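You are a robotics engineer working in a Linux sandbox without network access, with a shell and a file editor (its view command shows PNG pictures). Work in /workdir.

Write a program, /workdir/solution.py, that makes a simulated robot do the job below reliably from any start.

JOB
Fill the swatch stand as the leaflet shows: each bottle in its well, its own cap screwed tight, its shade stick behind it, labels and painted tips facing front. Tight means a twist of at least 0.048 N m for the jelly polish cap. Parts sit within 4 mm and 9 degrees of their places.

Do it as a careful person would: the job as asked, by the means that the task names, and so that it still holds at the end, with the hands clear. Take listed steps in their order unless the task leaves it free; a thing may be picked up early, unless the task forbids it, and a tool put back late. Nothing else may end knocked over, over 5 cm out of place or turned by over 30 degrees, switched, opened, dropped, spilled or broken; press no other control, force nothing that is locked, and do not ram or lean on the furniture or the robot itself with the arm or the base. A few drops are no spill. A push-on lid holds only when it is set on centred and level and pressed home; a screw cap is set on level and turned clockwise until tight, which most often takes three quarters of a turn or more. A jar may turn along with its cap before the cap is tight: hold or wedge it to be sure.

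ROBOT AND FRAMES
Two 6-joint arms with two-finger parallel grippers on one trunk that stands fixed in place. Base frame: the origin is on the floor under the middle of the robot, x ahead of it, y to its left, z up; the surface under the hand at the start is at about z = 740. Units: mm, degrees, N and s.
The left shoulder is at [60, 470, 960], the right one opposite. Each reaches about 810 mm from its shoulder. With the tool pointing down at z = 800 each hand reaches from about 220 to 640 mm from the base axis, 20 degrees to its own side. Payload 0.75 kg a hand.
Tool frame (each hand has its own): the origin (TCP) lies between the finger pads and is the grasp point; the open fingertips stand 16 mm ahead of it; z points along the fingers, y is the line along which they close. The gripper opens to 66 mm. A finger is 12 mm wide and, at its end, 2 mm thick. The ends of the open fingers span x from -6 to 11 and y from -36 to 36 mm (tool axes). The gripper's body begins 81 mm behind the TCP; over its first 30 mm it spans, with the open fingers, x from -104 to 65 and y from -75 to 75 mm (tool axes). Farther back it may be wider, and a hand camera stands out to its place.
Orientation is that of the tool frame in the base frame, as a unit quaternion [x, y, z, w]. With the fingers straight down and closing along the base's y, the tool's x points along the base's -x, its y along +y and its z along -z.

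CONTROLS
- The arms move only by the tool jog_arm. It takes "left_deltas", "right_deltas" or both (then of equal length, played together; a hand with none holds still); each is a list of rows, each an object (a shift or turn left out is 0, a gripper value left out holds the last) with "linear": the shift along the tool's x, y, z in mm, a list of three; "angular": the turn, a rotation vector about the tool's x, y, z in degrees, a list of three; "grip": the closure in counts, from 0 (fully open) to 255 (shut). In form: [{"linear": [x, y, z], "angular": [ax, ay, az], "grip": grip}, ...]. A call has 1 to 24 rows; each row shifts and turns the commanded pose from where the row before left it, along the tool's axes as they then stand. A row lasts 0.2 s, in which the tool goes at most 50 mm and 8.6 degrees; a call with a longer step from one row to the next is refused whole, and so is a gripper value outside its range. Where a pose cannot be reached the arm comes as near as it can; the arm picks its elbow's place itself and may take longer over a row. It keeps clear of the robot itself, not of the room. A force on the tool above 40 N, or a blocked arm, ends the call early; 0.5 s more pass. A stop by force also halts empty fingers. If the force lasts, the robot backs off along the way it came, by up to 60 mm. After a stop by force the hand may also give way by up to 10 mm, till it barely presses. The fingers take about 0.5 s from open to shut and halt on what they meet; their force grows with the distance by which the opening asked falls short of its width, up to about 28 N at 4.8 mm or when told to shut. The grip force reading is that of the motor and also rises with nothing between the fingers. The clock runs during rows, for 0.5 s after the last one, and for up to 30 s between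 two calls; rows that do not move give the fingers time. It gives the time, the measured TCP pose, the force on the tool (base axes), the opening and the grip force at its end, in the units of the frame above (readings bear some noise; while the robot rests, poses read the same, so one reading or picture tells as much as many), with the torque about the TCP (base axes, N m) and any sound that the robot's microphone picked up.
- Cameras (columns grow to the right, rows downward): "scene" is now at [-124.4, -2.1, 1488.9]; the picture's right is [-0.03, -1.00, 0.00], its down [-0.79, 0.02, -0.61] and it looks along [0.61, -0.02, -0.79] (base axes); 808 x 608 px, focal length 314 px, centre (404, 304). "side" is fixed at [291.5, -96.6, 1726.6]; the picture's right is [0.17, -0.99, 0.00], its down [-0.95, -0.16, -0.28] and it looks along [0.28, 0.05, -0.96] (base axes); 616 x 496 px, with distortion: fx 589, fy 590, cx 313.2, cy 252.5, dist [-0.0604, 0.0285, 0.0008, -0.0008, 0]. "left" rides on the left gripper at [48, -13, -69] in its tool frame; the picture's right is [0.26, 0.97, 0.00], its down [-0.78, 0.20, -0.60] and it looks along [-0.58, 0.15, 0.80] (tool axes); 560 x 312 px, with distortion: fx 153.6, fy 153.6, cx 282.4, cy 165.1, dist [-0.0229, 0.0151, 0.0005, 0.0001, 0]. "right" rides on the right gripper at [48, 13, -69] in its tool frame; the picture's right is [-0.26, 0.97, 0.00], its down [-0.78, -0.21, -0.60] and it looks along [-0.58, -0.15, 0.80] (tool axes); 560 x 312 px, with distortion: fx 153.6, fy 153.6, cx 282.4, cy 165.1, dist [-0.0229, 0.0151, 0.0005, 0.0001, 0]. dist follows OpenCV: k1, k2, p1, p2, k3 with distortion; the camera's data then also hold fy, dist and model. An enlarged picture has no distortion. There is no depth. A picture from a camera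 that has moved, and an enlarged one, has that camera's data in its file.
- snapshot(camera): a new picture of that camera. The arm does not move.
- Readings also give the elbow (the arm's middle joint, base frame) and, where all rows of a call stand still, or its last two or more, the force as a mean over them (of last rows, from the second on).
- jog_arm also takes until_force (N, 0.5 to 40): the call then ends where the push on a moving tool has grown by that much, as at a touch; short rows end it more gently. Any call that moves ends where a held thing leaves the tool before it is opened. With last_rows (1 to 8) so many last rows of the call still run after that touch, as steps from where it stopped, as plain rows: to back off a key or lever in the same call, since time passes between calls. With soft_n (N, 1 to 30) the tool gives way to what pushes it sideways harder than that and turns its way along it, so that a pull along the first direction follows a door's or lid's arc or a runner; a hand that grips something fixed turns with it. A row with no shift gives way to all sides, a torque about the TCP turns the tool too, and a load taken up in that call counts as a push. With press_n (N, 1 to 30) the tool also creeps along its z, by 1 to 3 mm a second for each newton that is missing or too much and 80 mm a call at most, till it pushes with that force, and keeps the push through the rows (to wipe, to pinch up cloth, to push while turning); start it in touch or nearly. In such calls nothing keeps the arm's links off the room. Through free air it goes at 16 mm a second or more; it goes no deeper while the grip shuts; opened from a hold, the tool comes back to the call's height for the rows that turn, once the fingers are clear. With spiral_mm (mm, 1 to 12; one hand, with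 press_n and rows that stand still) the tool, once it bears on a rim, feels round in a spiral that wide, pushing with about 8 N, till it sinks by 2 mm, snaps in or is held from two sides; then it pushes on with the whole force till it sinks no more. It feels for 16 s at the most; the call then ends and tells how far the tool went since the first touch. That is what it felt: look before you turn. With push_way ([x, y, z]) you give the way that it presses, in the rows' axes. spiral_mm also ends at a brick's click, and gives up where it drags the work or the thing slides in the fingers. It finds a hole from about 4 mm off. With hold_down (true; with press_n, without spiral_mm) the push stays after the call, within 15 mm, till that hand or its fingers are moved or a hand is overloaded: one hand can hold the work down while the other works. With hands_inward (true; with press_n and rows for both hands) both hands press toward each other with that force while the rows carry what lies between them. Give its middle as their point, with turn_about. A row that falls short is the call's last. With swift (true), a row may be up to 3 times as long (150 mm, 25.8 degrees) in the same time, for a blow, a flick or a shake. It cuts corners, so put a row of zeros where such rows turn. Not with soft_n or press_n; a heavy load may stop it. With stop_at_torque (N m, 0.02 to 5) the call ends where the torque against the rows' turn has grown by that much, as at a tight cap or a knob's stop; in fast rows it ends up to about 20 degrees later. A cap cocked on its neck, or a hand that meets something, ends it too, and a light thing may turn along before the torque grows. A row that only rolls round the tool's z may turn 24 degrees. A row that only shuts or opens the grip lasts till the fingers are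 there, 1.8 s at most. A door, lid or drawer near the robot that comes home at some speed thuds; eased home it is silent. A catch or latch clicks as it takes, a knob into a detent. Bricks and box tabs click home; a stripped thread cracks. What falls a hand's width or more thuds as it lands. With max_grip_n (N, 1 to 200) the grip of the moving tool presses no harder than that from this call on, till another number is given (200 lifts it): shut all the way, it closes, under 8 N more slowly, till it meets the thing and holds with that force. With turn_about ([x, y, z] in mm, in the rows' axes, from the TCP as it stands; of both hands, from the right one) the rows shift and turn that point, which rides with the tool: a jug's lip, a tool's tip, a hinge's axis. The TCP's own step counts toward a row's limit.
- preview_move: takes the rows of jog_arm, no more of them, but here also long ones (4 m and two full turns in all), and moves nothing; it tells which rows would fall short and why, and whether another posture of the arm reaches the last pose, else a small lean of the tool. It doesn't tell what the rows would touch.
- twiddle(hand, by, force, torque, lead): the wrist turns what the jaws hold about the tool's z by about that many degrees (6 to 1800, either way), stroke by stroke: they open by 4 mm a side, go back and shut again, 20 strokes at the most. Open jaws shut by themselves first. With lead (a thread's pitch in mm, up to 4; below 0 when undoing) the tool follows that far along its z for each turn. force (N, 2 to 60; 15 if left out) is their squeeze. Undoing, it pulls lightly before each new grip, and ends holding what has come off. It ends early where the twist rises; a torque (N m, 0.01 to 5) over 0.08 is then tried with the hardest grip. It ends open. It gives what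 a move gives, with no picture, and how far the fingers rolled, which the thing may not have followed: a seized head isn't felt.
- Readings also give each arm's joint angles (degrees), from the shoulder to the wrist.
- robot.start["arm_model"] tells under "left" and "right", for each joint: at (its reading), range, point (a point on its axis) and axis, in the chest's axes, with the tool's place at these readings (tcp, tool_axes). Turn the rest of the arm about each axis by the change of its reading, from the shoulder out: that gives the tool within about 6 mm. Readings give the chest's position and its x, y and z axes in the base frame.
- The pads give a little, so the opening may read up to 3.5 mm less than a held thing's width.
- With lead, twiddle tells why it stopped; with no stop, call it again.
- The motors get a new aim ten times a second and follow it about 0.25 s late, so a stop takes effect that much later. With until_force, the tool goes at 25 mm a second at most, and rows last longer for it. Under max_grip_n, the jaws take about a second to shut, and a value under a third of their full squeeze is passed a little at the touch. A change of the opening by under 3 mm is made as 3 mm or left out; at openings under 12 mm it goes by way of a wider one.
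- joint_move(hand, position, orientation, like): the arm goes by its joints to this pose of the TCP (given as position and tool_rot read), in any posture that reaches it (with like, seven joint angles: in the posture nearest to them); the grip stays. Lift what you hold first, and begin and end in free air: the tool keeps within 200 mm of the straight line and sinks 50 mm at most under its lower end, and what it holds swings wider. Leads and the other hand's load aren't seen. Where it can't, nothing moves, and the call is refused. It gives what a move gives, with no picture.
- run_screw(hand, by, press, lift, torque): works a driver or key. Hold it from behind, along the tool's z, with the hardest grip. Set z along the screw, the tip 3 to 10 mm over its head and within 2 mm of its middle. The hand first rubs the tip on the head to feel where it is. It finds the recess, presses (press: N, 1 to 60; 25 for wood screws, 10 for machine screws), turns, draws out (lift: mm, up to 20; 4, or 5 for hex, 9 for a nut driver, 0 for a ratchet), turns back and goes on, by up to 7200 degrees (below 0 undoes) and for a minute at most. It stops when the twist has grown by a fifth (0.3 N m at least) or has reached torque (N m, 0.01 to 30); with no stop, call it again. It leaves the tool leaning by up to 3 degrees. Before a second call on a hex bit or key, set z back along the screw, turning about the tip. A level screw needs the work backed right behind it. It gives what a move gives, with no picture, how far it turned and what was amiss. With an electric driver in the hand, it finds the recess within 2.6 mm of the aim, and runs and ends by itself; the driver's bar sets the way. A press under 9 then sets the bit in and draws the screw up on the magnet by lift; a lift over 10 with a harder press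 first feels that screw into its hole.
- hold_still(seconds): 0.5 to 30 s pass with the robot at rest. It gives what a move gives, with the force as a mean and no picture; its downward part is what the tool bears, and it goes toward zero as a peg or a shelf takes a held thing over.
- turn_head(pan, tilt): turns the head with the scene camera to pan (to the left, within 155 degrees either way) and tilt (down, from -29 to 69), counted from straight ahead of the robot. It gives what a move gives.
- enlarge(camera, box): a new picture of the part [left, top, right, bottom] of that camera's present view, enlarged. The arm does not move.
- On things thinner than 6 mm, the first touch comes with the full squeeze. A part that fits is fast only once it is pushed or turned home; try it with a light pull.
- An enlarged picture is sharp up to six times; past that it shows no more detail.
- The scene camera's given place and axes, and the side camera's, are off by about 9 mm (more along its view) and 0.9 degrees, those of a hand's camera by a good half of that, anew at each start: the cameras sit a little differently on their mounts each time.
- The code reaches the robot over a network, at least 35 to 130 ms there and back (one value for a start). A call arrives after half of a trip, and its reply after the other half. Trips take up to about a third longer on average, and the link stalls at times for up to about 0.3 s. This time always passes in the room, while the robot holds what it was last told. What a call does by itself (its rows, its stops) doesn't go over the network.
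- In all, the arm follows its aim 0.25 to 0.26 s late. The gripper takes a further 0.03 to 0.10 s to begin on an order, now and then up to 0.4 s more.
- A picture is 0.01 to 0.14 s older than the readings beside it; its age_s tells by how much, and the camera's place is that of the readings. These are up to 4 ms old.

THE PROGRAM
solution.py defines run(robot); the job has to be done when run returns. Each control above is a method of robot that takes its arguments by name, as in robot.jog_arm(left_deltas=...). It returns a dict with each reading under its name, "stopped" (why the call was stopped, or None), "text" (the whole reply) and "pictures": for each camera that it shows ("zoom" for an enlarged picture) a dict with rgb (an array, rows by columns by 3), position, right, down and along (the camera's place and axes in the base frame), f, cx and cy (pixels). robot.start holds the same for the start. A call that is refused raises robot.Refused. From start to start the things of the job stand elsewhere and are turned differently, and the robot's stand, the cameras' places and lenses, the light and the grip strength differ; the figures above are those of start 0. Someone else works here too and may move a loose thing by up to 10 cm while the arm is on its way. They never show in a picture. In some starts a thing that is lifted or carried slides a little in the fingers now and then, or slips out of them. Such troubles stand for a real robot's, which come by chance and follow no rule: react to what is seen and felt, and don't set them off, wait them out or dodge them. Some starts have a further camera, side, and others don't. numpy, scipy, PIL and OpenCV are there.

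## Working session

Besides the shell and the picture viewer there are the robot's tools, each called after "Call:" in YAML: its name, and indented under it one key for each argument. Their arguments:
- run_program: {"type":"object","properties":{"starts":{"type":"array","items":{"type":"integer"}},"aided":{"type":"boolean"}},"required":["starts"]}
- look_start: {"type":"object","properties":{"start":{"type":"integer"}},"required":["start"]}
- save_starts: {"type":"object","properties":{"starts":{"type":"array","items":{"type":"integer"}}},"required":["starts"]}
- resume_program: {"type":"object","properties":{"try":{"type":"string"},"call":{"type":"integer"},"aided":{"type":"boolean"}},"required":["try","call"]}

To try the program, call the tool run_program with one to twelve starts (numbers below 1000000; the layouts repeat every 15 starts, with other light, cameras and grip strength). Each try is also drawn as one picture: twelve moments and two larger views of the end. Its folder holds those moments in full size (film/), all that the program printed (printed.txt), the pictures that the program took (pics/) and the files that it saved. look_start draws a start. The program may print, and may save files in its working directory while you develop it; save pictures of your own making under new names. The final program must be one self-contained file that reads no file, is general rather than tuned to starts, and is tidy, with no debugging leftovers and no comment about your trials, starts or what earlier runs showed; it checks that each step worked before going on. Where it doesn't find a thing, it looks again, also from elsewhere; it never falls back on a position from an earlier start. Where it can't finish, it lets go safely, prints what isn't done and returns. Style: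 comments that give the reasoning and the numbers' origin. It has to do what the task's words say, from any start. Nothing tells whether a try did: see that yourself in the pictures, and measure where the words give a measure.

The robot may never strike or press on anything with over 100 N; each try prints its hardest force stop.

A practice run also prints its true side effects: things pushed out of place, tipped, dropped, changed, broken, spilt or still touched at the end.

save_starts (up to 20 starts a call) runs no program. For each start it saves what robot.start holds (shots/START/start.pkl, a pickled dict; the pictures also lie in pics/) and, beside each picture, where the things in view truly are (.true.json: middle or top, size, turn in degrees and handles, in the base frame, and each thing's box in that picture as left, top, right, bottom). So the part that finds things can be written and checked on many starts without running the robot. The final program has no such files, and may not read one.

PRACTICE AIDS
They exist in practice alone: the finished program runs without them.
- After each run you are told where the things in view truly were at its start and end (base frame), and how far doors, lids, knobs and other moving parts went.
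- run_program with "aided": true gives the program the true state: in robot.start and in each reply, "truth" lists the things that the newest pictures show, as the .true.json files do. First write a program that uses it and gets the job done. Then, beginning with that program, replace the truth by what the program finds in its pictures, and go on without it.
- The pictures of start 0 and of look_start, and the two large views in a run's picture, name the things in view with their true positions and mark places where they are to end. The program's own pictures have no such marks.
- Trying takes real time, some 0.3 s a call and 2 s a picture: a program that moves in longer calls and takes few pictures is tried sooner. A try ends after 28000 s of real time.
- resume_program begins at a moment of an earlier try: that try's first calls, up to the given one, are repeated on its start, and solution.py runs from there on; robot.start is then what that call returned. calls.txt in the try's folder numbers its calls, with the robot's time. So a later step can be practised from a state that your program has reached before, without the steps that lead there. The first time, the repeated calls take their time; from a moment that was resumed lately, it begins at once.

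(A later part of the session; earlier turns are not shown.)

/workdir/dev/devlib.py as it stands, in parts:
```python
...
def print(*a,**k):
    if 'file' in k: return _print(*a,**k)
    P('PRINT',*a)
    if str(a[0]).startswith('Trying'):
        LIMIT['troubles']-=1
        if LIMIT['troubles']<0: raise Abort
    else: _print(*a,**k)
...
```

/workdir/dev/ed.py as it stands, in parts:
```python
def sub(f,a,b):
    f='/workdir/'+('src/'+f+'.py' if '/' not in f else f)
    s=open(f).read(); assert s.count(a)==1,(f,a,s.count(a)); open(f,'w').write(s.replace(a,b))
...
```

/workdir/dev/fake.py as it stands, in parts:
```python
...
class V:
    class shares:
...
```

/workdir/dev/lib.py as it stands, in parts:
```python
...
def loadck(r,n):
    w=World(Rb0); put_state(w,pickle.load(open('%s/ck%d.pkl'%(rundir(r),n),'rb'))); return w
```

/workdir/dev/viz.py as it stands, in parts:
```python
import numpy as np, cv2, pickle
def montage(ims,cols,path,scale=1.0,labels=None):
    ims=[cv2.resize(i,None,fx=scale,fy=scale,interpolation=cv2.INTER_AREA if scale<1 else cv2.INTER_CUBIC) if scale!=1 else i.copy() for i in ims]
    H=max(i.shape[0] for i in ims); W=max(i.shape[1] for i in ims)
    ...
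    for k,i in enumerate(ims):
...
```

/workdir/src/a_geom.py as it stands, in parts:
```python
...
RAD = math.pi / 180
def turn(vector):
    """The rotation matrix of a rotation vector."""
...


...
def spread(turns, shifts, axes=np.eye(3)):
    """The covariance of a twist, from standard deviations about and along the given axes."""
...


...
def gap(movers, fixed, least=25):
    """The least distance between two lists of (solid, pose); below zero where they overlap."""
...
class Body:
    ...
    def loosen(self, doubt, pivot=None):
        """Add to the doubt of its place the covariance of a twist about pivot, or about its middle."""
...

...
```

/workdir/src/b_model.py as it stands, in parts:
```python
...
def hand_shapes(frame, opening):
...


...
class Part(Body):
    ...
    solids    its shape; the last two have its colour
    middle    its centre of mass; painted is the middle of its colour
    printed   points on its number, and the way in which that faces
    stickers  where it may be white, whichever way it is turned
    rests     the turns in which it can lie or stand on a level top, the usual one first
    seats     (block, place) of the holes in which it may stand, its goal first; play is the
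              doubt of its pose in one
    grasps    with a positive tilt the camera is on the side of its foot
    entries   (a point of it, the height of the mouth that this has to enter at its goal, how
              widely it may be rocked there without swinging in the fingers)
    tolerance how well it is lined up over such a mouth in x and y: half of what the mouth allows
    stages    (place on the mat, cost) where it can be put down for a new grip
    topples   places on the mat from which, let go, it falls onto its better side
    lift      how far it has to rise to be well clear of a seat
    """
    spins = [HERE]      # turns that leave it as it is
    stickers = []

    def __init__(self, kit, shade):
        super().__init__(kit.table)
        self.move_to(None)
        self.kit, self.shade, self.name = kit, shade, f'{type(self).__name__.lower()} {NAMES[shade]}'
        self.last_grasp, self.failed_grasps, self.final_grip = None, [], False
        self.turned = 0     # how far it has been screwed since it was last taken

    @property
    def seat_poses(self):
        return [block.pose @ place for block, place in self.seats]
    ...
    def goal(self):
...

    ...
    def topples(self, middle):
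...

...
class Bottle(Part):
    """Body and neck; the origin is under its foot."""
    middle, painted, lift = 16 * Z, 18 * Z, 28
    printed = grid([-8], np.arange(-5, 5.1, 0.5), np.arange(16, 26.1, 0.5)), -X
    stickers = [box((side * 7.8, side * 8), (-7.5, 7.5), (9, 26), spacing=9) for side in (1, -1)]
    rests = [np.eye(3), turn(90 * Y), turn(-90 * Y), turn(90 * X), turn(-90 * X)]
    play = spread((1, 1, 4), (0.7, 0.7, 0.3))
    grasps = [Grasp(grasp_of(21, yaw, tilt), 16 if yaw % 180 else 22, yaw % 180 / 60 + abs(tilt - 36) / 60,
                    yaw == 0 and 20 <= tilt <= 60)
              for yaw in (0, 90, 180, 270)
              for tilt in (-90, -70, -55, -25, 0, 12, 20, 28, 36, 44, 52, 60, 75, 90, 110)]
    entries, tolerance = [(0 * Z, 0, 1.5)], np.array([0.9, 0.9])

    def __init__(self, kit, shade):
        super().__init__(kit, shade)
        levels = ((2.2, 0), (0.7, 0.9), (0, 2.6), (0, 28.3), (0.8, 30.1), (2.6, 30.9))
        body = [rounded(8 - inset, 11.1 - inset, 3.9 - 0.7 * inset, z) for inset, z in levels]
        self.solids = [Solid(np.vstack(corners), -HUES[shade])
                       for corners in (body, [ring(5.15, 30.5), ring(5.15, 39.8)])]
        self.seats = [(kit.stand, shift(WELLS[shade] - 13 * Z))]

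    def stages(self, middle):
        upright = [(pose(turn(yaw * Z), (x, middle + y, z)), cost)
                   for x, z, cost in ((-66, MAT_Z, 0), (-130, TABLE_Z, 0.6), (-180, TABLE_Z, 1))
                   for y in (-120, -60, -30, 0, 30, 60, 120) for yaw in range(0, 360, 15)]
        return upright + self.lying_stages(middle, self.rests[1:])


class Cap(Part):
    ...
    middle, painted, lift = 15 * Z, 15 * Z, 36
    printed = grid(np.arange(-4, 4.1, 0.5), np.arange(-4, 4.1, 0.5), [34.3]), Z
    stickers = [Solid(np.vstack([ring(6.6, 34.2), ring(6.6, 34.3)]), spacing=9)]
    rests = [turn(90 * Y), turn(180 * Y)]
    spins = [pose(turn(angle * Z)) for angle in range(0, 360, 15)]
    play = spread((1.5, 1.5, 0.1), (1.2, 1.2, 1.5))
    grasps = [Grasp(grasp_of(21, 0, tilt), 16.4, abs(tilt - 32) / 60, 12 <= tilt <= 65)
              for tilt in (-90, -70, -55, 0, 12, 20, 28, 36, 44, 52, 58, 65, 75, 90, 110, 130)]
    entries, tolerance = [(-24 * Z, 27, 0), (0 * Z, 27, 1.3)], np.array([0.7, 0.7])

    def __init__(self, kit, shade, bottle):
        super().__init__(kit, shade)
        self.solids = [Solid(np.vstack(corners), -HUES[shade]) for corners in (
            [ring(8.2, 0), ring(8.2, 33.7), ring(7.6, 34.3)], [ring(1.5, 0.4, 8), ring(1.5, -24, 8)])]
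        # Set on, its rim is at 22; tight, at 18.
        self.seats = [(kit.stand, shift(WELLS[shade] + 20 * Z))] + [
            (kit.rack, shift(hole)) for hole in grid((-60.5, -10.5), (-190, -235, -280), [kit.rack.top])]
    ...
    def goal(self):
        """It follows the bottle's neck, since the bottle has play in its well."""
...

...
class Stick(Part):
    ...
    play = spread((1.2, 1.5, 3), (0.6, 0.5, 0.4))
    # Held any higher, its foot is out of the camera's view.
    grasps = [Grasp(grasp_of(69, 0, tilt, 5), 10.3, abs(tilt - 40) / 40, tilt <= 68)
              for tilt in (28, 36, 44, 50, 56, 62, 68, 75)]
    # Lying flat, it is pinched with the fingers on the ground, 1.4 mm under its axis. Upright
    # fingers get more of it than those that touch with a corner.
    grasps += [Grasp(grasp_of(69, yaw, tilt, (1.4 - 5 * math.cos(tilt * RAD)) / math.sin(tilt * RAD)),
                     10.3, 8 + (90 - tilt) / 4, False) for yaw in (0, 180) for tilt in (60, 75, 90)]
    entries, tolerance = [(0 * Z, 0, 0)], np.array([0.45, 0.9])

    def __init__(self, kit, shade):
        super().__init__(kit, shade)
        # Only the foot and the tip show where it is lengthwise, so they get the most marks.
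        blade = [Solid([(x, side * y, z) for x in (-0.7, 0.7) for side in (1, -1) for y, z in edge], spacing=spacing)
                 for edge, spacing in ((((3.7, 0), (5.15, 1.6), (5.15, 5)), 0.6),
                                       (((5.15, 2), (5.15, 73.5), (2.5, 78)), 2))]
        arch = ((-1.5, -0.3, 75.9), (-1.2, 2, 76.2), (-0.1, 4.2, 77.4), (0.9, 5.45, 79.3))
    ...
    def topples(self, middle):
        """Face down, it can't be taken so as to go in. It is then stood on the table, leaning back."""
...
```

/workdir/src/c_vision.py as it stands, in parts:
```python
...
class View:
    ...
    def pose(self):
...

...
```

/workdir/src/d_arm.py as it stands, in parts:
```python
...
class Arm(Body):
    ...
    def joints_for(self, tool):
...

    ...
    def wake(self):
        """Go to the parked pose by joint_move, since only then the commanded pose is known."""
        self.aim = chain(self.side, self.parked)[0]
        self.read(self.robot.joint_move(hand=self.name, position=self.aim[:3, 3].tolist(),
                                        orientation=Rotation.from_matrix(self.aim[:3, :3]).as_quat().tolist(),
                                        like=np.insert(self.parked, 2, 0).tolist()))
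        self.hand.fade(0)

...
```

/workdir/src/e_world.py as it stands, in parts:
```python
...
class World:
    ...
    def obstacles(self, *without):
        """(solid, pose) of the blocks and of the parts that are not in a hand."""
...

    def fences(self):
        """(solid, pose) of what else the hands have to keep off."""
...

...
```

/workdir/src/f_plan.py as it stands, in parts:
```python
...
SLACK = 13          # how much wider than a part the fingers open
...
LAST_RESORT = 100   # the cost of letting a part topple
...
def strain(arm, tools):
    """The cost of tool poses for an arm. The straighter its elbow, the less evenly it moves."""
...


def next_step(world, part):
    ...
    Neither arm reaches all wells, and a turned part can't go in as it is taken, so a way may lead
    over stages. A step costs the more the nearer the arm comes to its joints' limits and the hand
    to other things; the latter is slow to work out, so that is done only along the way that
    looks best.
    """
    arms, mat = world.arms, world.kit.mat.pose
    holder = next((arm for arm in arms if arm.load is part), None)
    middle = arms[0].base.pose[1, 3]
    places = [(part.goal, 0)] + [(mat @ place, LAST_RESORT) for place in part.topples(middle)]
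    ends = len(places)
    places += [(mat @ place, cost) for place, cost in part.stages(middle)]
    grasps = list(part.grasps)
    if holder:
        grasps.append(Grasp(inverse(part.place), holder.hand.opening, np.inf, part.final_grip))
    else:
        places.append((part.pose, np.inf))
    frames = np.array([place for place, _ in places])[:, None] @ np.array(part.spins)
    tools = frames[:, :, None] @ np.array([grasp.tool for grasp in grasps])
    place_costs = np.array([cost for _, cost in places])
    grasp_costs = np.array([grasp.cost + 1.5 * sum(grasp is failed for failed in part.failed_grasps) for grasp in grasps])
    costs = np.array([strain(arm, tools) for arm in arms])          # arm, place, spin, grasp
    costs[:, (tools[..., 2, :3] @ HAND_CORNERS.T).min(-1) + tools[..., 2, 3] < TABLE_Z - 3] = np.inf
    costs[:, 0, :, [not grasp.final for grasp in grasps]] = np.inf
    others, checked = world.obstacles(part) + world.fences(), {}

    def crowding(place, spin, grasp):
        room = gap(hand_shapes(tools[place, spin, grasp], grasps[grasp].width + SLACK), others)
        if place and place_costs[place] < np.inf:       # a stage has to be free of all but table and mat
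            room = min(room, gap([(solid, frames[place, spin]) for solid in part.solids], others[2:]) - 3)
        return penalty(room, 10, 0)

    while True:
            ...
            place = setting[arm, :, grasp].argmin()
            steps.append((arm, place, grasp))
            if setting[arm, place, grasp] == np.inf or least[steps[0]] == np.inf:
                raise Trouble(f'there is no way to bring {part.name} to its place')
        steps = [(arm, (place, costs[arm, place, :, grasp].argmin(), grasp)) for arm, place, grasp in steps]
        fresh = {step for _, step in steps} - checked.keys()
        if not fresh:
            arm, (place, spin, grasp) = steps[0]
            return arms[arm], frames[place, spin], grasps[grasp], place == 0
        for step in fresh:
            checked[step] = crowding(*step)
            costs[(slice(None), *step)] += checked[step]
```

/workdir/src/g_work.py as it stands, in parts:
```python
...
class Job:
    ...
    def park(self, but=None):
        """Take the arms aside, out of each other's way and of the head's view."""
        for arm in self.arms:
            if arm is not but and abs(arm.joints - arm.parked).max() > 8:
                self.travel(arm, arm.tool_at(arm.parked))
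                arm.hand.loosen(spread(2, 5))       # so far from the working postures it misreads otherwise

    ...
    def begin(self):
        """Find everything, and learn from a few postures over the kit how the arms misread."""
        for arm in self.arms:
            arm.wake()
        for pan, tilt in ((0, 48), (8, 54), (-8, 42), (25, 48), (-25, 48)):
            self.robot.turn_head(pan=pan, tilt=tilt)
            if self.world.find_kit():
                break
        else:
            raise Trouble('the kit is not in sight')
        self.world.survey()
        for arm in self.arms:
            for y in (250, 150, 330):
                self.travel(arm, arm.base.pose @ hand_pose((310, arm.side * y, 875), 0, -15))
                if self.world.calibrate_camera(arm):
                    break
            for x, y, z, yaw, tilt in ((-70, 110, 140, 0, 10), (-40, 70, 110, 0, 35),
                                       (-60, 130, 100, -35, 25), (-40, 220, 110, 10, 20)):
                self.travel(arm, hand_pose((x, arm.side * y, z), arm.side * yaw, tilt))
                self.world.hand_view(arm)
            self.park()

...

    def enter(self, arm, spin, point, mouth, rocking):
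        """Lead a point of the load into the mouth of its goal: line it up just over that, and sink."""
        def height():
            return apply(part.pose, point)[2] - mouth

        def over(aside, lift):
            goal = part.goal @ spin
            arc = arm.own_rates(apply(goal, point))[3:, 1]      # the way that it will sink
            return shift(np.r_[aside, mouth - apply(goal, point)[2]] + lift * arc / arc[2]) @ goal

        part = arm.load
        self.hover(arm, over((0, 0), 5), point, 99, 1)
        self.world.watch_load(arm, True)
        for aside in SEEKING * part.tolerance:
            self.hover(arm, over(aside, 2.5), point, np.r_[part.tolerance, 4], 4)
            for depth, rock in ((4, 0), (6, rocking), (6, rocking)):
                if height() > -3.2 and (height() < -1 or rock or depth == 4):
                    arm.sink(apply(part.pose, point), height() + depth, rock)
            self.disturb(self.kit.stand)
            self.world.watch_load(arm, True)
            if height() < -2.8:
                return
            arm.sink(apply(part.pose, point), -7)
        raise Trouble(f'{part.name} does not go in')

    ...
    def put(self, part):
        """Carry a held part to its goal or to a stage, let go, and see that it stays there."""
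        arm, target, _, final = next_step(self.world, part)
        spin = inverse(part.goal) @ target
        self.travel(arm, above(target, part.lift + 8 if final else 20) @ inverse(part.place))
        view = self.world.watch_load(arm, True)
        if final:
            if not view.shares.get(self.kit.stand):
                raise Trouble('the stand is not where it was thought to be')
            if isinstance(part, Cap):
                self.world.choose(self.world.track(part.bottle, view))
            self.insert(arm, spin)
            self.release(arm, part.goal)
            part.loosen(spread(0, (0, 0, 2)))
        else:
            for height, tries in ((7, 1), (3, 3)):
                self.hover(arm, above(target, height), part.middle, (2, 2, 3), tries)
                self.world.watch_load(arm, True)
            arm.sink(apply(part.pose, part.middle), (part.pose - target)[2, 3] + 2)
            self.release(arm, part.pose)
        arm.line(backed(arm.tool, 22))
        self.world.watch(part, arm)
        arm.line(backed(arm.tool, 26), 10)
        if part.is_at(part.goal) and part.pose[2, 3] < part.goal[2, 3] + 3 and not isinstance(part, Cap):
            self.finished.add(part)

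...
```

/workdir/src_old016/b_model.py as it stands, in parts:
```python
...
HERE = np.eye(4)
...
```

```bash
cd /workdir/dev; cat > p7.py <<'E'
from lib import *
def show(run,n,idx):
    w=loadck(run,n); p=w.parts[idx]; others=w.obstacles(p)+w.fences()
    print(run,n,p.name)
    arm=w.arms[0 if idx==13 else 1]
    for yaw,lean_,fw in ((0,0,0),(3,0,0),(0,3,0),(3,3,0),(4,4,0),(3,3,3)):
        s=''
        for g in p.grasps[3:7]:
            tool=p.goal@pose(turn((-arm.side*lean_,-fw,-arm.side*yaw)))@g.tool; j=arm.joints_for(tool)
            s+='| t%.0f sh %.1f el %.0f st %.1f gap %.1f '%(math.acos(-tool[2,2])/RAD,j[1],j[2],strain(arm,tool),gap(hand_shapes(tool,g.width+SLACK),others))
        print(yaw,lean_,fw,s)
show('039_start1032',1181,14)
show('039_start1033',1054,14)
show('039_start1032',1048,13)
E
python p7.py
```

```text
039_start1032 1181 stick 03 Ice
0 0 0 | t50 sh 77.4 el 14 st inf gap 10.8 | t56 sh 76.1 el 20 st inf gap 7.0 | t62 sh 71.9 el 32 st inf gap 5.1 | t68 sh 71.4 el 37 st inf gap 4.4 
3 0 0 | t50 sh 77.4 el 14 st inf gap 10.6 | t56 sh 70.3 el 31 st inf gap 6.8 | t62 sh 68.5 el 39 st 4.1 gap 2.5 | t68 sh 68.4 el 43 st 3.6 gap 1.5 
0 3 0 | t50 sh 76.5 el 15 st inf gap 8.4 | t56 sh 69.9 el 32 st 14.9 gap 4.6 | t62 sh 68.6 el 38 st 4.3 gap 1.2 | t68 sh 68.9 el 42 st 4.2 gap 0.7 
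3 3 0 | t50 sh 69.8 el 29 st 14.4 gap 8.5 | t56 sh 66.8 el 38 st 2.9 gap 4.6 | t62 sh 66.0 el 44 st 2.0 gap 0.1 | t68 sh 66.5 el 47 st 2.0 gap -2.3 
4 4 0 | t50 sh 67.3 el 34 st 3.7 gap 7.8 | t56 sh 65.1 el 42 st 1.7 gap 3.8 | t62 sh 64.6 el 47 st 1.2 gap -0.6 | t68 sh 65.2 el 50 st 1.2 gap -4.5 
3 3 3 | t53 sh 66.7 el 37 st 3.0 gap 6.2 | t59 sh 65.3 el 43 st 1.7 gap 2.5 | t65 sh 65.3 el 47 st 1.4 gap -1.0 | t71 sh 66.3 el 49 st 1.7 gap -1.4 
039_start1033 1054 stick 03 Ice
0 0 0 | t50 sh 77.8 el 13 st inf gap 10.5 | t56 sh 72.8 el 27 st inf gap 6.9 | t62 sh 70.4 el 35 st inf gap 4.8 | t68 sh 70.2 el 40 st 17.6 gap 4.1 
3 0 0 | t50 sh 74.3 el 20 st inf gap 10.7 | t56 sh 68.9 el 35 st 4.9 gap 6.7 | t62 sh 67.5 el 41 st 3.1 gap 2.3 | t68 sh 67.5 el 45 st 2.7 gap 1.2 
0 3 0 | t50 sh 72.2 el 25 st inf gap 8.3 | t56 sh 68.5 el 35 st 4.5 gap 4.6 | t62 sh 67.6 el 41 st 3.2 gap 0.9 | t68 sh 68.0 el 44 st 3.2 gap 0.4 
3 3 0 | t50 sh 68.3 el 32 st 4.7 gap 8.5 | t56 sh 65.9 el 41 st 2.2 gap 4.5 | t62 sh 65.3 el 46 st 1.5 gap -0.0 | t68 sh 65.8 el 49 st 1.5 gap -2.5 
4 4 0 | t50 sh 66.3 el 37 st 2.8 gap 7.8 | t56 sh 64.4 el 44 st 1.3 gap 3.9 | t62 sh 64.0 el 49 st 0.9 gap -0.7 | t68 sh 64.6 el 51 st 0.9 gap -4.8 
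3 3 3 | t53 sh 65.7 el 39 st 2.2 gap 6.2 | t59 sh 64.6 el 45 st 1.3 gap 2.4 | t65 sh 64.6 el 49 st 1.0 gap -1.2 | t71 sh 65.7 el 51 st 1.3 gap -1.7 
039_start1032 1048 stick 02 Coral
0 0 0 | t50 sh 77.5 el 13 st inf gap 11.0 | t56 sh 73.2 el 25 st inf gap 7.3 | t62 sh 70.3 el 34 st inf gap 5.2 | t68 sh 69.9 el 39 st 14.7 gap 4.6 
3 0 0 | t50 sh 77.5 el 13 st inf gap 10.9 | t56 sh 69.1 el 33 st 6.5 gap 7.3 | t62 sh 67.4 el 40 st 3.1 gap 3.1 | t68 sh 67.3 el 44 st 2.7 gap 1.9 
0 3 0 | t50 sh 73.4 el 21 st inf gap 8.8 | t56 sh 68.7 el 34 st 4.9 gap 5.1 | t62 sh 67.5 el 40 st 3.2 gap 1.7 | t68 sh 67.8 el 43 st 3.1 gap 1.1 
3 3 0 | t50 sh 69.0 el 30 st 5.6 gap 7.6 | t56 sh 66.1 el 39 st 2.4 gap 5.2 | t62 sh 65.2 el 45 st 1.5 gap 0.7 | t68 sh 65.6 el 48 st 1.4 gap -1.8 
4 4 0 | t50 sh 66.8 el 34 st 3.3 gap 6.6 | t56 sh 64.5 el 42 st 1.5 gap 4.4 | t62 sh 63.9 el 47 st 1.0 gap -0.0 | t68 sh 64.4 el 50 st 0.9 gap -4.0 
3 3 3 | t53 sh 66.0 el 38 st 2.5 gap 6.8 | t59 sh 64.5 el 44 st 1.4 gap 3.1 | t65 sh 64.5 el 48 st 1.0 gap -0.4 | t71 sh 65.4 el 50 st 1.2 gap -0.9 
```

```bash
cd /workdir; cat > dev/t3.py <<'E'
import sys,re,glob
for f in sorted(sum((glob.glob(f'/workdir/runs/{r}_*/out.txt') for r in sys.argv[2:]),[])):
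    cur=None; print(f.split('/')[-2])
    for l in open(f):
        if l.startswith(('PUT','TAKE','TIGHTEN')): cur=l.split()[1:3] if l.startswith('PUT '+sys.argv[1]) else None; tr=[]
        if not cur: continue
        if l.startswith(' plan'): pl=' '.join(l.split()[1:8])
        if 'nudge' in l and 'v(' in l:
            m=re.findall(r'([v^w]?)\(([^)]*)\)',l); k=[i for i,x in enumerate(m) if x[0]=='v'][0]
            tr.append('%s>%s'%(m[k-1][1].replace(' ',','),' '.join(x[1].replace(' ',',') for x in m[k:][:1])+(' ..'+m[-1][1].split()[2] if len(m)>k+1 else '')))
        if 'ENTERED' in l: print('  ',cur[1],pl.replace('tilt ','t').replace('res ','r').replace('elbow ','e'),len(tr),' | '.join(tr)[:200]); tr=[]
E
python dev/t3.py stick 039
```

```text
039_start1024
   01 left t49 r29 e60 1 0.1,0.3,-0>-0.1,-0.1,-1.3 ..-3.2
   02 left t55 r21 e50 1 -0.3,-0.3,0>-0.3,0.8,-2.0 ..-4.7
   03 right t55 r24 e53 1 -1.0,-0.2,1>-2.3,-1.7,-5.0
   04 right t50 r29 e66 1 0.0,-1.1,-0>-0.6,-0.8,-2.6 ..-4.1
   05 right t50 r23 e77 1 0.9,-0.2,0>0.9,-0.8,-2.6 ..-4.5
   06 right t23 r32 e64 1 0.5,0.0,-0>0.6,-1.1,-2.2 ..-3.5
039_start1025
   01 left t50 r30 e61 1 -0.0,0.5,-1>0.2,1.3,-1.9 ..-3.4
   02 left t56 r18 e48 2 -0.1,-0.3,2>-1.0,-0.3,-0.1 | -0.8,-0.4,-0>-2.1,0.7,-7.5
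   03 right t53 r24 e52 1 -0.1,0.4,0>-0.7,-0.6,-5.2
   04 right t50 r27 e67 2 -0.4,-0.7,0>-0.6,0.1,-0.6 | 0.3,0.3,1>-0.7,-0.9,-3.9
   05 right t50 r22 e79 2 -0.3,0.1,0>-0.3,0.7,-0.4 | 0.2,-0.1,-1>-0.6,0.4,-2.7 ..-4.9
   06 right t26 r33 e70 1 -0.4,-0.3,-1>-0.3,-0.5,-2.3 ..-3.6
039_start1028
   01 left t50 r31 e62 1 -0.2,-0.3,-0>-1.1,0.5,-3.0 ..-4.5
   02 left t55 r21 e50 1 -0.4,-0.3,0>-1.2,0.3,-3.9
   03 right t55 r22 e51 1 -0.2,-0.1,1>-0.5,-1.1,-1.9 ..-6.3
   04 right t50 r30 e64 1 0.4,0.0,-1>-0.4,0.5,-1.5 ..-5.0
   05 right t48 r23 e77 1 0.0,0.2,-0>-0.3,0.5,-2.2 ..-4.7
   06 right t25 r34 e67 1 0.3,0.2,-0>0.1,0.4,-1.5 ..-4.5
039_start1029
   01 left t55 r26 e69 1 -0.1,0.8,1>0.1,0.5,-1.9 ..-4.3
   02 left t54 r24 e53 1 -0.2,0.4,0>0.1,1.0,-5.3
   03 right t54 r19 e49 1 0.1,0.8,1>-0.0,0.4,-3.3
   04 right t50 r30 e63 1 -0.3,0.5,0>-0.3,0.8,-2.3 ..-4.7
   05 right t56 r23 e81 1 0.1,0.4,1>0.2,-0.1,-2.1 ..-4.6
   06 right t25 r34 e66 1 0.2,-0.4,1>0.1,-0.4,-2.4 ..-4.4
039_start1031
   01 left t49 r17 e43 1 -0.0,-0.1,-0>-0.2,0.8,-2.3 ..-4.0
   02 right t50 r19 e46 1 0.0,0.4,0>-1.7,-0.4,-7.1
   03 right t56 r27 e70 1 0.3,-0.3,0>-0.8,-1.4,-4.0
   04 right t50 r23 e78 1 0.2,-0.1,0>0.4,0.7,-1.4 ..-5.4
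   05 right t51 r18 e89 1 0.1,0.5,0>-1.5,-1.0,-2.8 ..-3.7
   06 right t26 r31 e76 1 0.3,0.1,-1>0.0,0.6,-2.2 ..-4.6
039_start1032
   01 left t50 r20 e47 1 -0.1,0.4,0>-0.3,0.3,-3.6
   04 right t50 r19 e46 1 -0.3,-0.5,-1>0.4,-0.3,-2.3 ..-3.5
   05 right t50 r28 e62 1 0.0,0.5,-1>0.4,0.6,-2.8 ..-4.3
   06 right t34 r29 e60 1 -0.1,0.5,-0>-0.6,0.2,-3.2 ..-6.6
039_start1033
   01 left t50 r21 e49 1 -0.0,-0.2,1>-0.4,0.4,-3.1 ..-5.2
   02 left t64 r-2 e37 1 0.2,0.5,0>-0.3,0.8,-2.9 ..-5.8
   04 right t49 r21 e48 4 -0.4,1.1,2>-0.7,1.2,-0.8 | -0.1,0.5,2>-1.0,0.9,-0.8 | 0.1,0.1,2>0.2,0.3,2.7 | 1.0,0.5,2>0.8,-2.0,-2.5 ..-5.3
   05 right t50 r25 e65 9 0.9,0.6,3>0.6,1.4,1.5 | 0.6,0.4,4>0.5,0.2,3.0 | 0.9,0.2,3>-0.7,0.2,0.2 | 0.2,0.4,3>0.4,-0.9,0.3 | 1.8,0.3,5>1.3,0.7,3.3 | 0.1,0.0,3>-0.8,1.6,1.4 | 0.2,1.0,4>-0.4,-0.3,0.5 | 0.5,0.9,3>-1.4,0.7,0.5 | 1.
   05 right t53 r23 e68 9 0.5,0.2,3>-0.4,1.3,0.8 | 1.6,1.9,4>1.0,1.7,0.1 | 0.3,0.5,3>-1.7,1.1,1.9 | 0.1,0.4,2>0.1,1.1,0.9 | 1.5,0.2,4>1.0,1.0,2.6 | 1.3,0.7,3>1.3,2.6,1.9 | 0.0,-0.2,2>-0.6,0.2,1.1 | 1.2,1.1,4>-1.1,1.3,1.6 | 1.1
   05 right t56 r24 e68 9 0.1,0.9,5>1.6,1.5,5.2 | 0.6,1.3,5>0.4,1.2,1.7 | 0.7,1.6,6>-0.1,1.2,1.9 | -0.6,0.9,5>0.9,0.7,0.5 | 1.3,0.8,4>1.1,1.2,2.6 | 0.4,1.2,4>-0.4,2.6,0.0 | 1.0,0.2,4>-0.2,-2.3,-1.1 ..-1.9 | 0.9,0.0,5>-1.2,0.3,
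   05 right t57 r24 e69 9 1.1,0.9,5>1.4,1.7,3.7 | 1.3,1.3,5>1.4,1.9,2.6 | 0.5,1.4,4>-0.9,2.3,1.0 | 0.8,0.7,5>0.7,0.3,0.3 | 0.6,0.7,3>0.8,0.6,3.1 | -0.3,0.0,2>-0.5,1.7,-0.4 | 1.0,0.7,4>-0.4,0.2,0.7 | 0.1,0.7,4>-1.9,1.3,0.7 | 2.
039_start1034
   01 left t49 r20 e47 1 0.1,0.4,-1>0.5,-0.6,-1.4 ..-3.3
   02 left t67 r-0 e40 2 0.1,-0.0,1>1.4,-1.6,1.8 | 0.1,1.5,-1>-0.2,1.1,-1.8 ..-4.9
   03 right t61 r-2 e35 2 0.8,0.3,-1>1.5,0.3,0.3 | 0.1,0.0,1>-0.6,-1.3,-7.6
   04 right t50 r18 e45 9 0.0,-0.1,-1>0.9,0.5,0.1 | -0.2,-0.3,-0>1.4,0.6,1.4 | -0.3,0.5,-0>-0.1,1.0,-0.9 | -0.3,1.3,-0>1.9,2.0,0.7 | 0.2,0.5,0>1.0,0.5,-0.4 | -0.2,-0.4,0>0.2,1.3,-1.4 ..-1.3 | 0.0,-0.1,-1>0.7,-1.3,-0.7 | -0.4,0
   04 right t51 r23 e51 2 -0.1,0.7,0>1.0,0.6,0.0 | -0.2,-0.3,-1>-0.1,-0.6,-3.0 ..-3.2
   05 right t50 r24 e64 1 0.2,0.4,0>0.1,0.9,-2.3 ..-5.3
   06 right t34 r29 e62 1 0.1,-0.2,-0>0.1,-0.4,-2.0 ..-4.8
```

```bash
cd /workdir; grep -h -E "^  see.*TRUE" runs/0*/out.txt | grep -E "at \[ *4[3-6]\.[0-9]* +-?[0-9.]+ +-1[6-9]\." | sed 's/.*at \[/[/' | head -n 40; cat runs/039_start1034/printed.txt | tail -n 30 | cut -c1-200; grep -n '!!' runs/039_start103[23]/out.txt | cut -c1-250 | head
```

```text
[ 44.1 -69.2 -17.3   1.4   0.2   0. ] TRUE-est [-5.8 -4.  -0.7] y-87.0 t2
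[  43.8 -114.9  -17.5    2.1    0.8    1. ] TRUE-est [-4.2 -3.8 -0.4] y-88.0 t3
[  43.8 -116.8  -17.     2.1    0.3   -0. ] TRUE-est [-2.2 -0.5 -0.9] y-88.0 t3
[  43.  -116.3  -17.7    4.2    0.5    2.9] TRUE-est [-3.1 -1.2 -0.1] y-88.0 t3
[  43.8 -116.5  -18.    -2.4   -0.2   -0.6] TRUE-est [-3.2 -0.4  0. ] y-88.0 t3
[ 44.3 114.2 -17.2   1.3   0.2  -0. ] TRUE-est [-3.  -1.5 -0.7] y-92.0 t1
[ 43.3  67.4 -16.6  -0.7  -0.2   0.7] TRUE-est [-5.2  2.7 -1.4] y-91.0 t3
[ 43.2  23.7 -16.7  -1.4  -0.2  -0.4] TRUE-est [-9.5 -0.5 -1.3] y-91.0 t1
[ 44.2 115.  -16.9   1.2   0.2   0.8] TRUE-est [-11.7  -0.2  -1.1] y-93.0 t2
[ 43.7  67.6 -16.9  -2.2   0.3   1.8] TRUE-est [-11.3   1.2  -1.1] y-91.0 t1
[ 44.2  69.5 -17.3   2.2   0.1   0.4] TRUE-est [ 0.4  0.5 -0.7] y-90.0 t3
[ 43.2 -23.3 -16.8  -2.5  -0.4  -0.4] TRUE-est [ 0.5  0.6 -1.2] y-90.0 t3
[ 44.1 -68.1 -16.8   1.7  -0.1   0.3] TRUE-est [-0.1  0.2 -1.1] y-90.0 t3
[ 44.1 -23.3 -17.9   1.3   0.7   0.1] TRUE-est [-2.7 -1.3 -0.1] y-89.0 t3
[ 44.4 -69.7 -17.6   0.6   0.3   0.6] TRUE-est [-2.5 -1.7 -0.4] y-88.0 t2
[ 44.6 -22.5 -18.1  -2.    0.6  -0.6] TRUE-est [-5.3 -3.   0.2] y-89.0 t3
[ 44.6 -69.6 -16.    1.9   0.6   2. ] TRUE-est [-3.8 -1.9 -2. ] y-89.0 t3
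[ 44.6 -69.6 -16.5   2.    0.7   2.1] TRUE-est [-3.8 -2.1 -1.4] y-89.0 t3
[ 45.  -70.  -17.3   1.6   0.9   2.1] TRUE-est [-3.9 -1.9 -0.7] y-89.0 t3
[ 44.5 -69.3 -18.4  -1.9   0.2   0.4] TRUE-est [-4.4 -1.9  0.4] y-89.0 t3
[ 45.1 114.4 -17.4  -1.9  -0.   -0.7] TRUE-est [ 3.1  1.6 -0.5] y-91.0 t1
[ 44.9 114.3 -17.9   0.8   0.1  -0.1] TRUE-est [ 2.9  0.6 -0.1] y-90.0 t3
[ 46.  116.3 -16.5   0.1  -0.5  -1.7] TRUE-est [ 1.5  0.1 -1.5] y-92.0 t3
[ 44.1  70.6 -17.6   0.5   2.2  -1.3] TRUE-est [ 1.  -0.5 -0.4] y-91.0 t4
[ 46.3 114.5 -18.   -1.2   0.2  -0.5] TRUE-est [-0.7  0.4  0.1] y-90.0 t3
[ 45.9  68.1 -16.9  -0.2  -0.   -0.3] TRUE-est [ 2.8  0.9 -1.1] y-90.0 t3
[ 45.5  22.5 -17.   -0.   -0.2  -0.1] TRUE-est [ 3.   0.6 -1. ] y-90.0 t3
[ 45.7 -22.6 -16.4  -0.4   0.2  -0.3] TRUE-est [ 3.1  0.5 -1.6] y-90.0 t3
[ 45.5 -68.6 -16.4   0.1   0.2  -0.7] TRUE-est [ 1.9  0.4 -1.6] y-90.0 t3
[  44.8 -114.7  -16.7    1.1   -0.1   -1. ] TRUE-est [ 0.7  0.8 -1.3] y-92.0 t2
[ 46.5 113.  -16.9  -1.    0.   -0.5] TRUE-est [-1.1  2.  -1.1] y-90.0 t2
[ 46.3  68.9 -16.7  -1.   -0.1  -0.5] TRUE-est [ 2.1  1.2 -1.3] y-90.0 t2
[ 44.   22.4 -16.7  -0.6   0.2  -0.5] TRUE-est [ 2.9  1.4 -1.3] y-91.0 t2
[ 44.9 -23.6 -16.1  -0.3   0.2  -0.4] TRUE-est [ 2.9  0.4 -1.9] y-90.0 t3
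[ 44.4 -69.1 -16.5   0.1   0.3   0.1] TRUE-est [ 2.1  0.8 -1.5] y-90.0 t3
[ 46.5 114.9 -16.5  -0.9   0.4  -0.2] TRUE-est [-1.2  0.7 -1.5] y-90.0 t2
[ 46.4  68.1 -16.9  -0.5   0.6  -0.2] TRUE-est [ 1.5  1.3 -1.1] y-90.0 t2
[ 46.2  23.1 -16.7  -0.6  -0.   -0.2] TRUE-est [-1.1  0.9 -1.3] y-90.0 t2
[ 45.9 -22.7 -16.2  -0.2   0.3  -0.5] TRUE-est [ 1.7  0.4 -1.8] y-90.0 t3
[ 45.5 -68.6 -16.6   0.    0.4  -0.3] TRUE-est [ 1.9  0.2 -1.4] y-90.0 t3
The stand is filled and the caps are tight.
runs/039_start1032/out.txt:924:   !! 1638 jog_arm stopped in row 4 (right hand): the force on the tool passed its limit at 40 N (the readings are from after the stop); the commanded pose is now the measured one [] [-8.4, 0.7, 0.0, 100.2, 47.7, 79.4, 
runs/039_start1032/out.txt:940:   !! 1672 jog_arm stopped in row 4 (right hand): the held thing left the tool; the commanded pose is now the measured one [] [-8.4, 0.7, 0.0, 100.1, 47.6, 79.4, -96.3] [56.2, 56.9, 0.0, 59.4, 28.4, 43.0, 128.0]
runs/039_start1033/out.txt:607:   !! 1134 jog_arm stopped in row 4 (right hand): the held thing left the tool; the commanded pose is now the measured one [] [-8.5, 0.7, 0.0, 100.2, 47.7, 79.5, -96.4] [43.6, 54.3, 0.0, 59.3, -1.8, 66.9, -53.3]
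```

```bash
cd /workdir; sed -n 905,945p runs/039_start1032/out.txt | cut -c1-220; sed -n 1632,1641p runs/039_start1032/calls.txt | cut -c1-200
```

```text
  held 549 550 #1600 989.5 1.0 979.5 2.4 0.86/0.72/0.91/0.77/0.55/0.53 d [-0.3  0.3 -0.4 -0.   0.1  0.9] at [  34.8 -115.4   14.4    1.2    0.2   -2. ] 
   nudge (-0.8 -0.5 -0)
  held 551 552 #1603 979.5 0.3 979.5 0.6 0.90/0.72 d [-0.1  0.2 -0.2  0.1 -0.2  0.1] at [  40.  -115.3    4.8    0.3   -0.    -1.3] 
   nudge (-0.1 0.5 -0) v(-0.6 0.2 -3.2) v(-0.5 -0.1 -6.6)
  held 553 554 #1608 969.5 0.3 979.5 0.5 0.84/0.58/0.76/0.59/0.77/0.59 d [-0.2 -0.1 -0.2  0.4 -0.4 -0.1] at [  39.3 -115.8   -6.8    1.     0.4   -1.4] 
  ENTERED 8
  lower [0.  0.  0.1 1.4 0.5 1.7] at [  40.7 -114.7  -17.3]
  see 555 #1612 969.5 0.5 0.74/0.75 d [-0.1  0.9  0.2  0.1  0.2  1.7] at [  39.3 -115.   -16.3    0.9    0.1   -1.1] 
LOOK_ROUND  #1613 clock 3084 real 5068 cpu 262 stand [-2.9  0.7 -1.2]
FIND #1619 [556, 557, 558] b1:20 b2:20 b3:20 b4:20 b5:20 b6:20 c1:18 c2:17 c3:17 c4:17 c5:17 c6:16 s1:18 s2:4[  76 -378  -30  100    0    0  100] s3:8[-122 -113  -32   -3  100    1 -100] s4:19 s5:19 s6:19 blocks [0. 0. 0
FIND #1627 [559, 560, 561, 562, 563, 564, 565, 566] s2:7[-235  218  -31   -1 -100    0  100] blocks [0. 0. 0.] [-2.8  0.4 -1.2] [ 0.1  0.  -0. ] [-0.3  0.2 -0.1] [ 0.1 -0.1 -0.1]
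TAKE stick 02 Coral  #1627 clock 3092 real 5122 cpu 296 stand [-2.8  0.4 -1.2]
 plan right tilt 30 res 26 elbow 63 [-235.  218.  -31.   -1. -100.    0.  100.]  cpu 0.0
  see 567 #1631 ..... 0.0 0.90 d [ 0.1  0.   0.3  0.1  0.3 -0.4] at [-234.5  217.9  -31.    -0.6 -100.    -0.   100. ] 
   nudge (-0.0 0.8 -1)
  see 568 #1633 ..... 0.0 0.94 d [ 0.  -0.   0.  -0.1 -0.   0.2] at [-234.6  217.9  -30.8   -0.6 -100.    -0.1  100. ] 
   nudge (0.1 0.3 1)
  glance 569 ..... 0.0
  shut 9.20 22.20
   !! 1638 jog_arm stopped in row 4 (right hand): the force on the tool passed its limit at 40 N (the readings are from after the stop); the commanded pose is now the measured one [] [-8.4, 0.7, 0.0, 100.2, 47.7, 79.4, -
PRINT Trying again, since the right arm was stopped in row 4 (right hand): the force on the tool passed its limit at 40 N (the readings are from after the stop); the commanded pose is now the measured one.
RECOVER  #1638 clock 3151 real 5159 cpu 296 stand [-2.8  0.4 -1.2]
LOOK_ROUND  #1643 clock 3158 real 5165 cpu 296 stand [-2.8  0.4 -1.2]
FIND #1650 [570, 571, 572] b1:20 b2:20 b3:20 b4:20 b5:20 b6:20 c1:18 c2:17 c3:17 c4:17 c5:17 c6:17 s1:18 s2:4[  72 -379  -31  100    0    0  100] s3:8[-122 -113  -32   -3  100    1 -100] s4:19 s5:19 s6:19 blocks [0. 0. 0
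FIND #1658 [573, 574, 575, 576, 577, 578, 579, 580] s2:7[-237  221  -31    4 -100    0  100] blocks [0. 0. 0.] [-2.8  0.4 -1.2] [ 0.2  0.1 -0.1] [-0.4  0.2 -0.1] [ 0.1 -0.1 -0. ]
TAKE stick 02 Coral  #1658 clock 3171 real 5220 cpu 328 stand [-2.8  0.4 -1.2]
 plan right tilt 30 res 28 elbow 60 [-237.  221.  -31.    4. -100.    0.  100.]  cpu 0.0
  see 581 #1663 ..... 0.0 0.89/0.95 d [ 0.2  0.1  0.3  0.   0.2 -0.3] at [-237.3  221.1  -31.     4.6  -99.9   -0.1  100. ] 
   nudge (3.4 3.1 8)
  see 582 #1665 ..... 0.0 0.94 d [ 0.  -0.   0.1 -0.  -0.   0.1] at [-237.4  221.1  -30.9    4.7  -99.9   -0.1  100. ] 
   nudge (1.0 1.7 4)
  glance 583 ..... 0.0
   nudge (0.0 0.3 2)
  glance 584 ..... 0.0
  shut 9.20 21.60
   !! 1672 jog_arm stopped in row 4 (right hand): the held thing left the tool; the commanded pose is now the measured one [] [-8.4, 0.7, 0.0, 100.1, 47.6, 79.4, -96.3] [56.2, 56.9, 0.0, 59.4, 28.4, 43.0, 128.0]
PRINT Trying again, since the right arm was stopped in row 4 (right hand): the held thing left the tool; the commanded pose is now the measured one.
RECOVER  #1672 clock 3233 real 5255 cpu 329 stand [-2.8  0.4 -1.2]
LOOK_ROUND  #1676 clock 3239 real 5260 cpu 329 stand [-2.8  0.4 -1.2]
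FIND #1683 [585, 586, 587] b1:20 b2:20 b3:20 b4:20 b5:20 b6:20 c1:18 c2:17 c3:17 c4:17 c5:17 c6:17 s1:18 s2:4[  76 -378  -30  100    0    0  100] s3:8[-122 -113  -32   -3  100    1 -100] s4:19 s5:19 s6:19 blocks [0. 0. 0
FIND #1691 [588, 589, 590, 591, 592, 593, 594, 595] s2:7[-240  224  -31    6 -100    0  100] blocks [0. 0. 0.] [-2.8  0.4 -1.2] [ 0.3  0.  -0.1] [-0.4  0.2 -0.1] [ 0.  -0.1 -0. ]
1632 3143.9 s jog_arm
1633 3144.0 s enlarge
1634 3146.8 s jog_arm
1635 3146.9 s enlarge
1636 3148.6 s jog_arm
1637 3150.1 s jog_arm
1638 3151.4 s jog_arm
1639 3152.2 s jog_arm
1640 3153.3 s jog_arm
1641 3154.1 s jog_arm
```

```bash
cd /workdir; cp -r src src_old039; cd dev; cat > /tmp/e.py <<'E'
from ed import *
sub('b_model.py','''    entries   (a point of it, the height of the mouth that this has to enter at its goal, how
              widely it may be rocked there without swinging in the fingers)
''','''    leeways   (turn within the play of its goal, cost) with which it may be set in
    entries   (a point of it, the height of the mouth that this has to enter at its goal, whether
              it can be rocked on the rim there without swinging aside in the fingers)
''')
sub('b_model.py','''    stickers = []

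    def __init__(self, kit, shade):
        super().__init__(kit.table)''','''    stickers, leeways = [], [(HERE, 0)]

    def __init__(self, kit, shade):
        super().__init__(kit.table)''')
sub('b_model.py','[(0 * Z, 0, 1.5)]','[(0 * Z, 0, True)]')
sub('b_model.py','[(-24 * Z, 27, 0), (0 * Z, 27, 1.3)]','[(-24 * Z, 27, False), (0 * Z, 27, True)]')
sub('b_model.py','''    entries, tolerance = [(0 * Z, 0, 0)]''','''    # The middle slots lie at the end of the arms' reach. Each degree by which it is turned and
    # leant toward a shoulder brings the wrist 3.6 mm nearer to that.
    leeways = [(pose(turn((angle, 0, angle))), (angle / 2.5) ** 2) for angle in (0, 2, -2, 3, -3, 4, -4)]
    entries, tolerance = [(0 * Z, 0, False)]''')
sub('f_plan.py','''    places = [(part.goal, 0)] + [(mat @ place, LAST_RESORT) for place in part.topples(middle)]
    ends = len(places)
''','''    places = [(part.goal @ leeway, cost) for leeway, cost in part.leeways]
    places += [(mat @ place, LAST_RESORT) for place in part.topples(middle)]
    goals, ends = len(part.leeways), len(places)
''')
sub('f_plan.py','''    costs[:, 0, :, [not grasp.final for grasp in grasps]] = np.inf
''','''    costs[:, :goals, :, [not grasp.final for grasp in grasps]] = np.inf
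    costs[:, goals:ends, :, [grasp.tool[0, 2] > 0 for grasp in grasps]] = np.inf    # taken from the front, it need not topple
''')
sub('f_plan.py','if place and place_costs[place] < np.inf: ','if place >= goals and place_costs[place] < np.inf: ')
sub('f_plan.py','grasps[grasp], place == 0','grasps[grasp], place < goals')
sub('g_work.py','def enter(self, arm, spin, point, mouth, rocking):','def enter(self, arm, spin, point, mouth, stout):')
sub('g_work.py','''            for depth, rock in ((4, 0), (6, rocking), (6, rocking)):
                if height() > -3.2 and (height() < -1 or rock or depth == 4):
''','''            for depth, rock in ((4, 0), (6, 1.4 * stout), (6, 1.4)):
                if height() > -3.2 and (stout or depth == 4 or abs(height()) > 0.7):
''')
sub('g_work.py','if not view.shares.get(self.kit.stand):\n                raise','if view.shares.get(self.kit.stand) == 0:\n                raise')
sub('g_work.py','''                arm.hand.loosen(spread(2, 5)) ''','''                arm.wake()
                arm.hand.loosen(spread(2, 5)) ''')
sub('d_arm.py','''"""Go to the parked pose by joint_move, since only then the commanded pose is known."""''','''"""Go to the parked pose by joint_move, since only then the commanded pose is known. It isn't
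        at the start, and only roughly after a stop."""''')
E
PYTHONPATH=. python /tmp/e.py; cat ed.py; cat p1.py | head -40; cat fake.py | head -60
```

```text
def sub(f,a,b):
    f='/workdir/'+('src/'+f+'.py' if '/' not in f else f)
    s=open(f).read(); assert s.count(a)==1,(f,a,s.count(a)); open(f,'w').write(s.replace(a,b))
def between(f,a,b,new):
    f='/workdir/src/'+f+'.py'; s=open(f).read(); i=s.index(a); j=s.index(b,i) if b else len(s); open(f,'w').write(s[:i]+new+s[j:])
from lib import *
def made(k):
    w=World(Rb0); put_state(w,pickle.load(open('made%d.pkl'%k,'rb')))
    for a in w.arms: a.base.move_to(w.belief,shift(-origin(k)))
    return w
KS=[100,101,102,103,104,105,106,109,110,111,112,113]
if __name__=='__main__':
  for k in KS if len(sys.argv)<2 else map(int,sys.argv[1:]):
    w=made(k); out=[]; t0=time.time()
    for p in w.parts:
        s=p.name[0]+p.name.split()[1][1]+':'
        try:
          for leg in range(4):
            arm,T,g,fin=next_step(w,p); tool=T@g[0]
            p.move_to(arm.hand,arm.tool@inverse(g[0])); p.final_grip=g[3]; arm.hand.opening=g[1]
            _,Q,g2,fin=next_step(w,p); p.lay(p.goal if fin else Q); tool2=Q@g2[0]
            tilt=lambda t:math.acos(-t[2,2])/RAD
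            s+=' %s%.0f(%.0f,%.0f)'%(arm.name[0].upper(),tilt(tool),arm.joints_for(tool)[2],arm.joints_for(tool2)[2])
            if fin: break
            s+='@%.0f,%.0f'%(*Q[:2,3],)
        except Trouble as e: s+=" FAIL"+("h" if not p.at_rest else ""); p.lay(p.goal)
        out.append(s)
    print(k,k%15,'%.0fs'%(time.time()-t0),' | '.join(out))
# kinematic dry run with faked vision: catches crashes and bad ways
from p1 import *
import traceback
k=int(sys.argv[1]); st=pickle.load(open('made%d.pkl'%k,'rb'))
class Rb:
    Refused=KeyError
    def __init__(s):
        s.start=pickle.load(open('../shots/0/start.pkl','rb')); s.r=dict(s.start); s.t=0; s.n=0
        s.T={h:pose(Rotation.from_quat(s.r[h+'_tool_rot']).as_matrix(),s.r[h+'_position']) for h in('left','right')}
    def jog_arm(s,**k):
        for h in s.T:
            for row in k.get(h+'_deltas',[]):
                s.T[h]=s.T[h]@pose(turn(row.get('angular',[0,0,0])),row.get('linear',[0,0,0])); s.t+=.2
                if 'grip' in row: s.r[h+'_gripper_width']=66*(1-row['grip']/255) if row['grip']<255 else s.r[h+'_gripper_width']-13.5; s.t+=1
            s.r[h+'_position']=s.T[h][:3,3]; s.r[h+'_tool_rot']=Rotation.from_matrix(s.T[h][:3,:3]).as_quat(); s.r[h+'_wrist_torque']=[0,0,.1]; s.r[h+'_joint angles']=np.insert(joints_of(1 if h=='left' else -1,s.T[h]),2,0)
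        s.t+=.6; s.n+=1; s.r['stopped']=None; return dict(s.r)
    def hold_still(s,seconds): return s.jog_arm()
    def turn_head(s,**k): pass
    def joint_move(s,hand,position,orientation,**k): s.T[hand]=pose(Rotation.from_quat(orientation).as_matrix(),position); return s.jog_arm()
rb=Rb(); Arm.SAG=Arm.FRICTION=Arm.WEIGHT=np.zeros(6)
def fk(w):
    put_state(w,st)
    for a in w.arms: a.base.move_to(w.belief,shift(-origin(k))); a.read(rb.r)
    return True
class V:
    class shares:
        get=lambda *a:1
def pic(*a): rb.t+=2; return V
World.find_kit=fk; World.survey=pic; World.calibrate_camera=lambda *a:True; World.hand_view=World.watch=World.watch_load=pic; World.track=lambda *a:iter(())
for n in('take','put','tighten'):
    def f(j,p,g=getattr(Job,n),n=n,**k):
        t=time.time(); c=rb.t; g(j,p,**k); print(n[:2]+p.name[0]+str(p.shade+1),'%.0f/%.0f'%(time.time()-t,rb.t-c),end='; ')
    setattr(Job,n,f)
sw=Arm.swing
def swing(a,*st):
    L=sys._getframe(1).f_locals
    if 'best' in L and L['best'][0]>1.5: print('\nSHORT %.1f'%L['best'][0],a.name,a.tool[:3,3].round(),a.tool_at(st[-1])[:3,3].round())
    sw(a,*st)
Arm.swing=swing
ps=Job.plan_strokes
def f(j,c): r=ps(j,c); print('[',r[0].name,'%.0f'%(math.acos(-r[1][2,2])/RAD),*r[2:],end=']'); return r
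Job.plan_strokes=f
run(rb); print(rb.t,rb.n)Traceback (most recent call last):
  File "/tmp/e.py", line 2, in <module>
    sub('b_model.py','''    entries   (a point of it, the height of the mouth that this has to enter at its goal, how
    ~~~^^^^^^^^^^^^^^^^^^^^^^^^^^^^^^^^^^^^^^^^^^^^^^^^^^^^^^^^^^^^^^^^^^^^^^^^^^^^^^^^^^^^^^^^^^^^^^^^^^^^^^^^^^^^^^
                  widely it may be rocked there without swinging in the fingers)
                  ^^^^^^^^^^^^^^^^^^^^^^^^^^^^^^^^^^^^^^^^^^^^^^^^^^^^^^^^^^^^^^
    ...<2 lines>...
                  it can be rocked on the rim there without swinging aside in the fingers)
                  ^^^^^^^^^^^^^^^^^^^^^^^^^^^^^^^^^^^^^^^^^^^^^^^^^^^^^^^^^^^^^^^^^^^^^^^^
    ''')
    ^^^^
  File "/workdir/dev/ed.py", line 3, in sub
    s=open(f).read(); assert s.count(a)==1,(f,a,s.count(a)); open(f,'w').write(s.replace(a,b))
      ~~~~^^^
FileNotFoundError: [Errno 2] No such file or directory: '/workdir/src/b_model.py.py'
```

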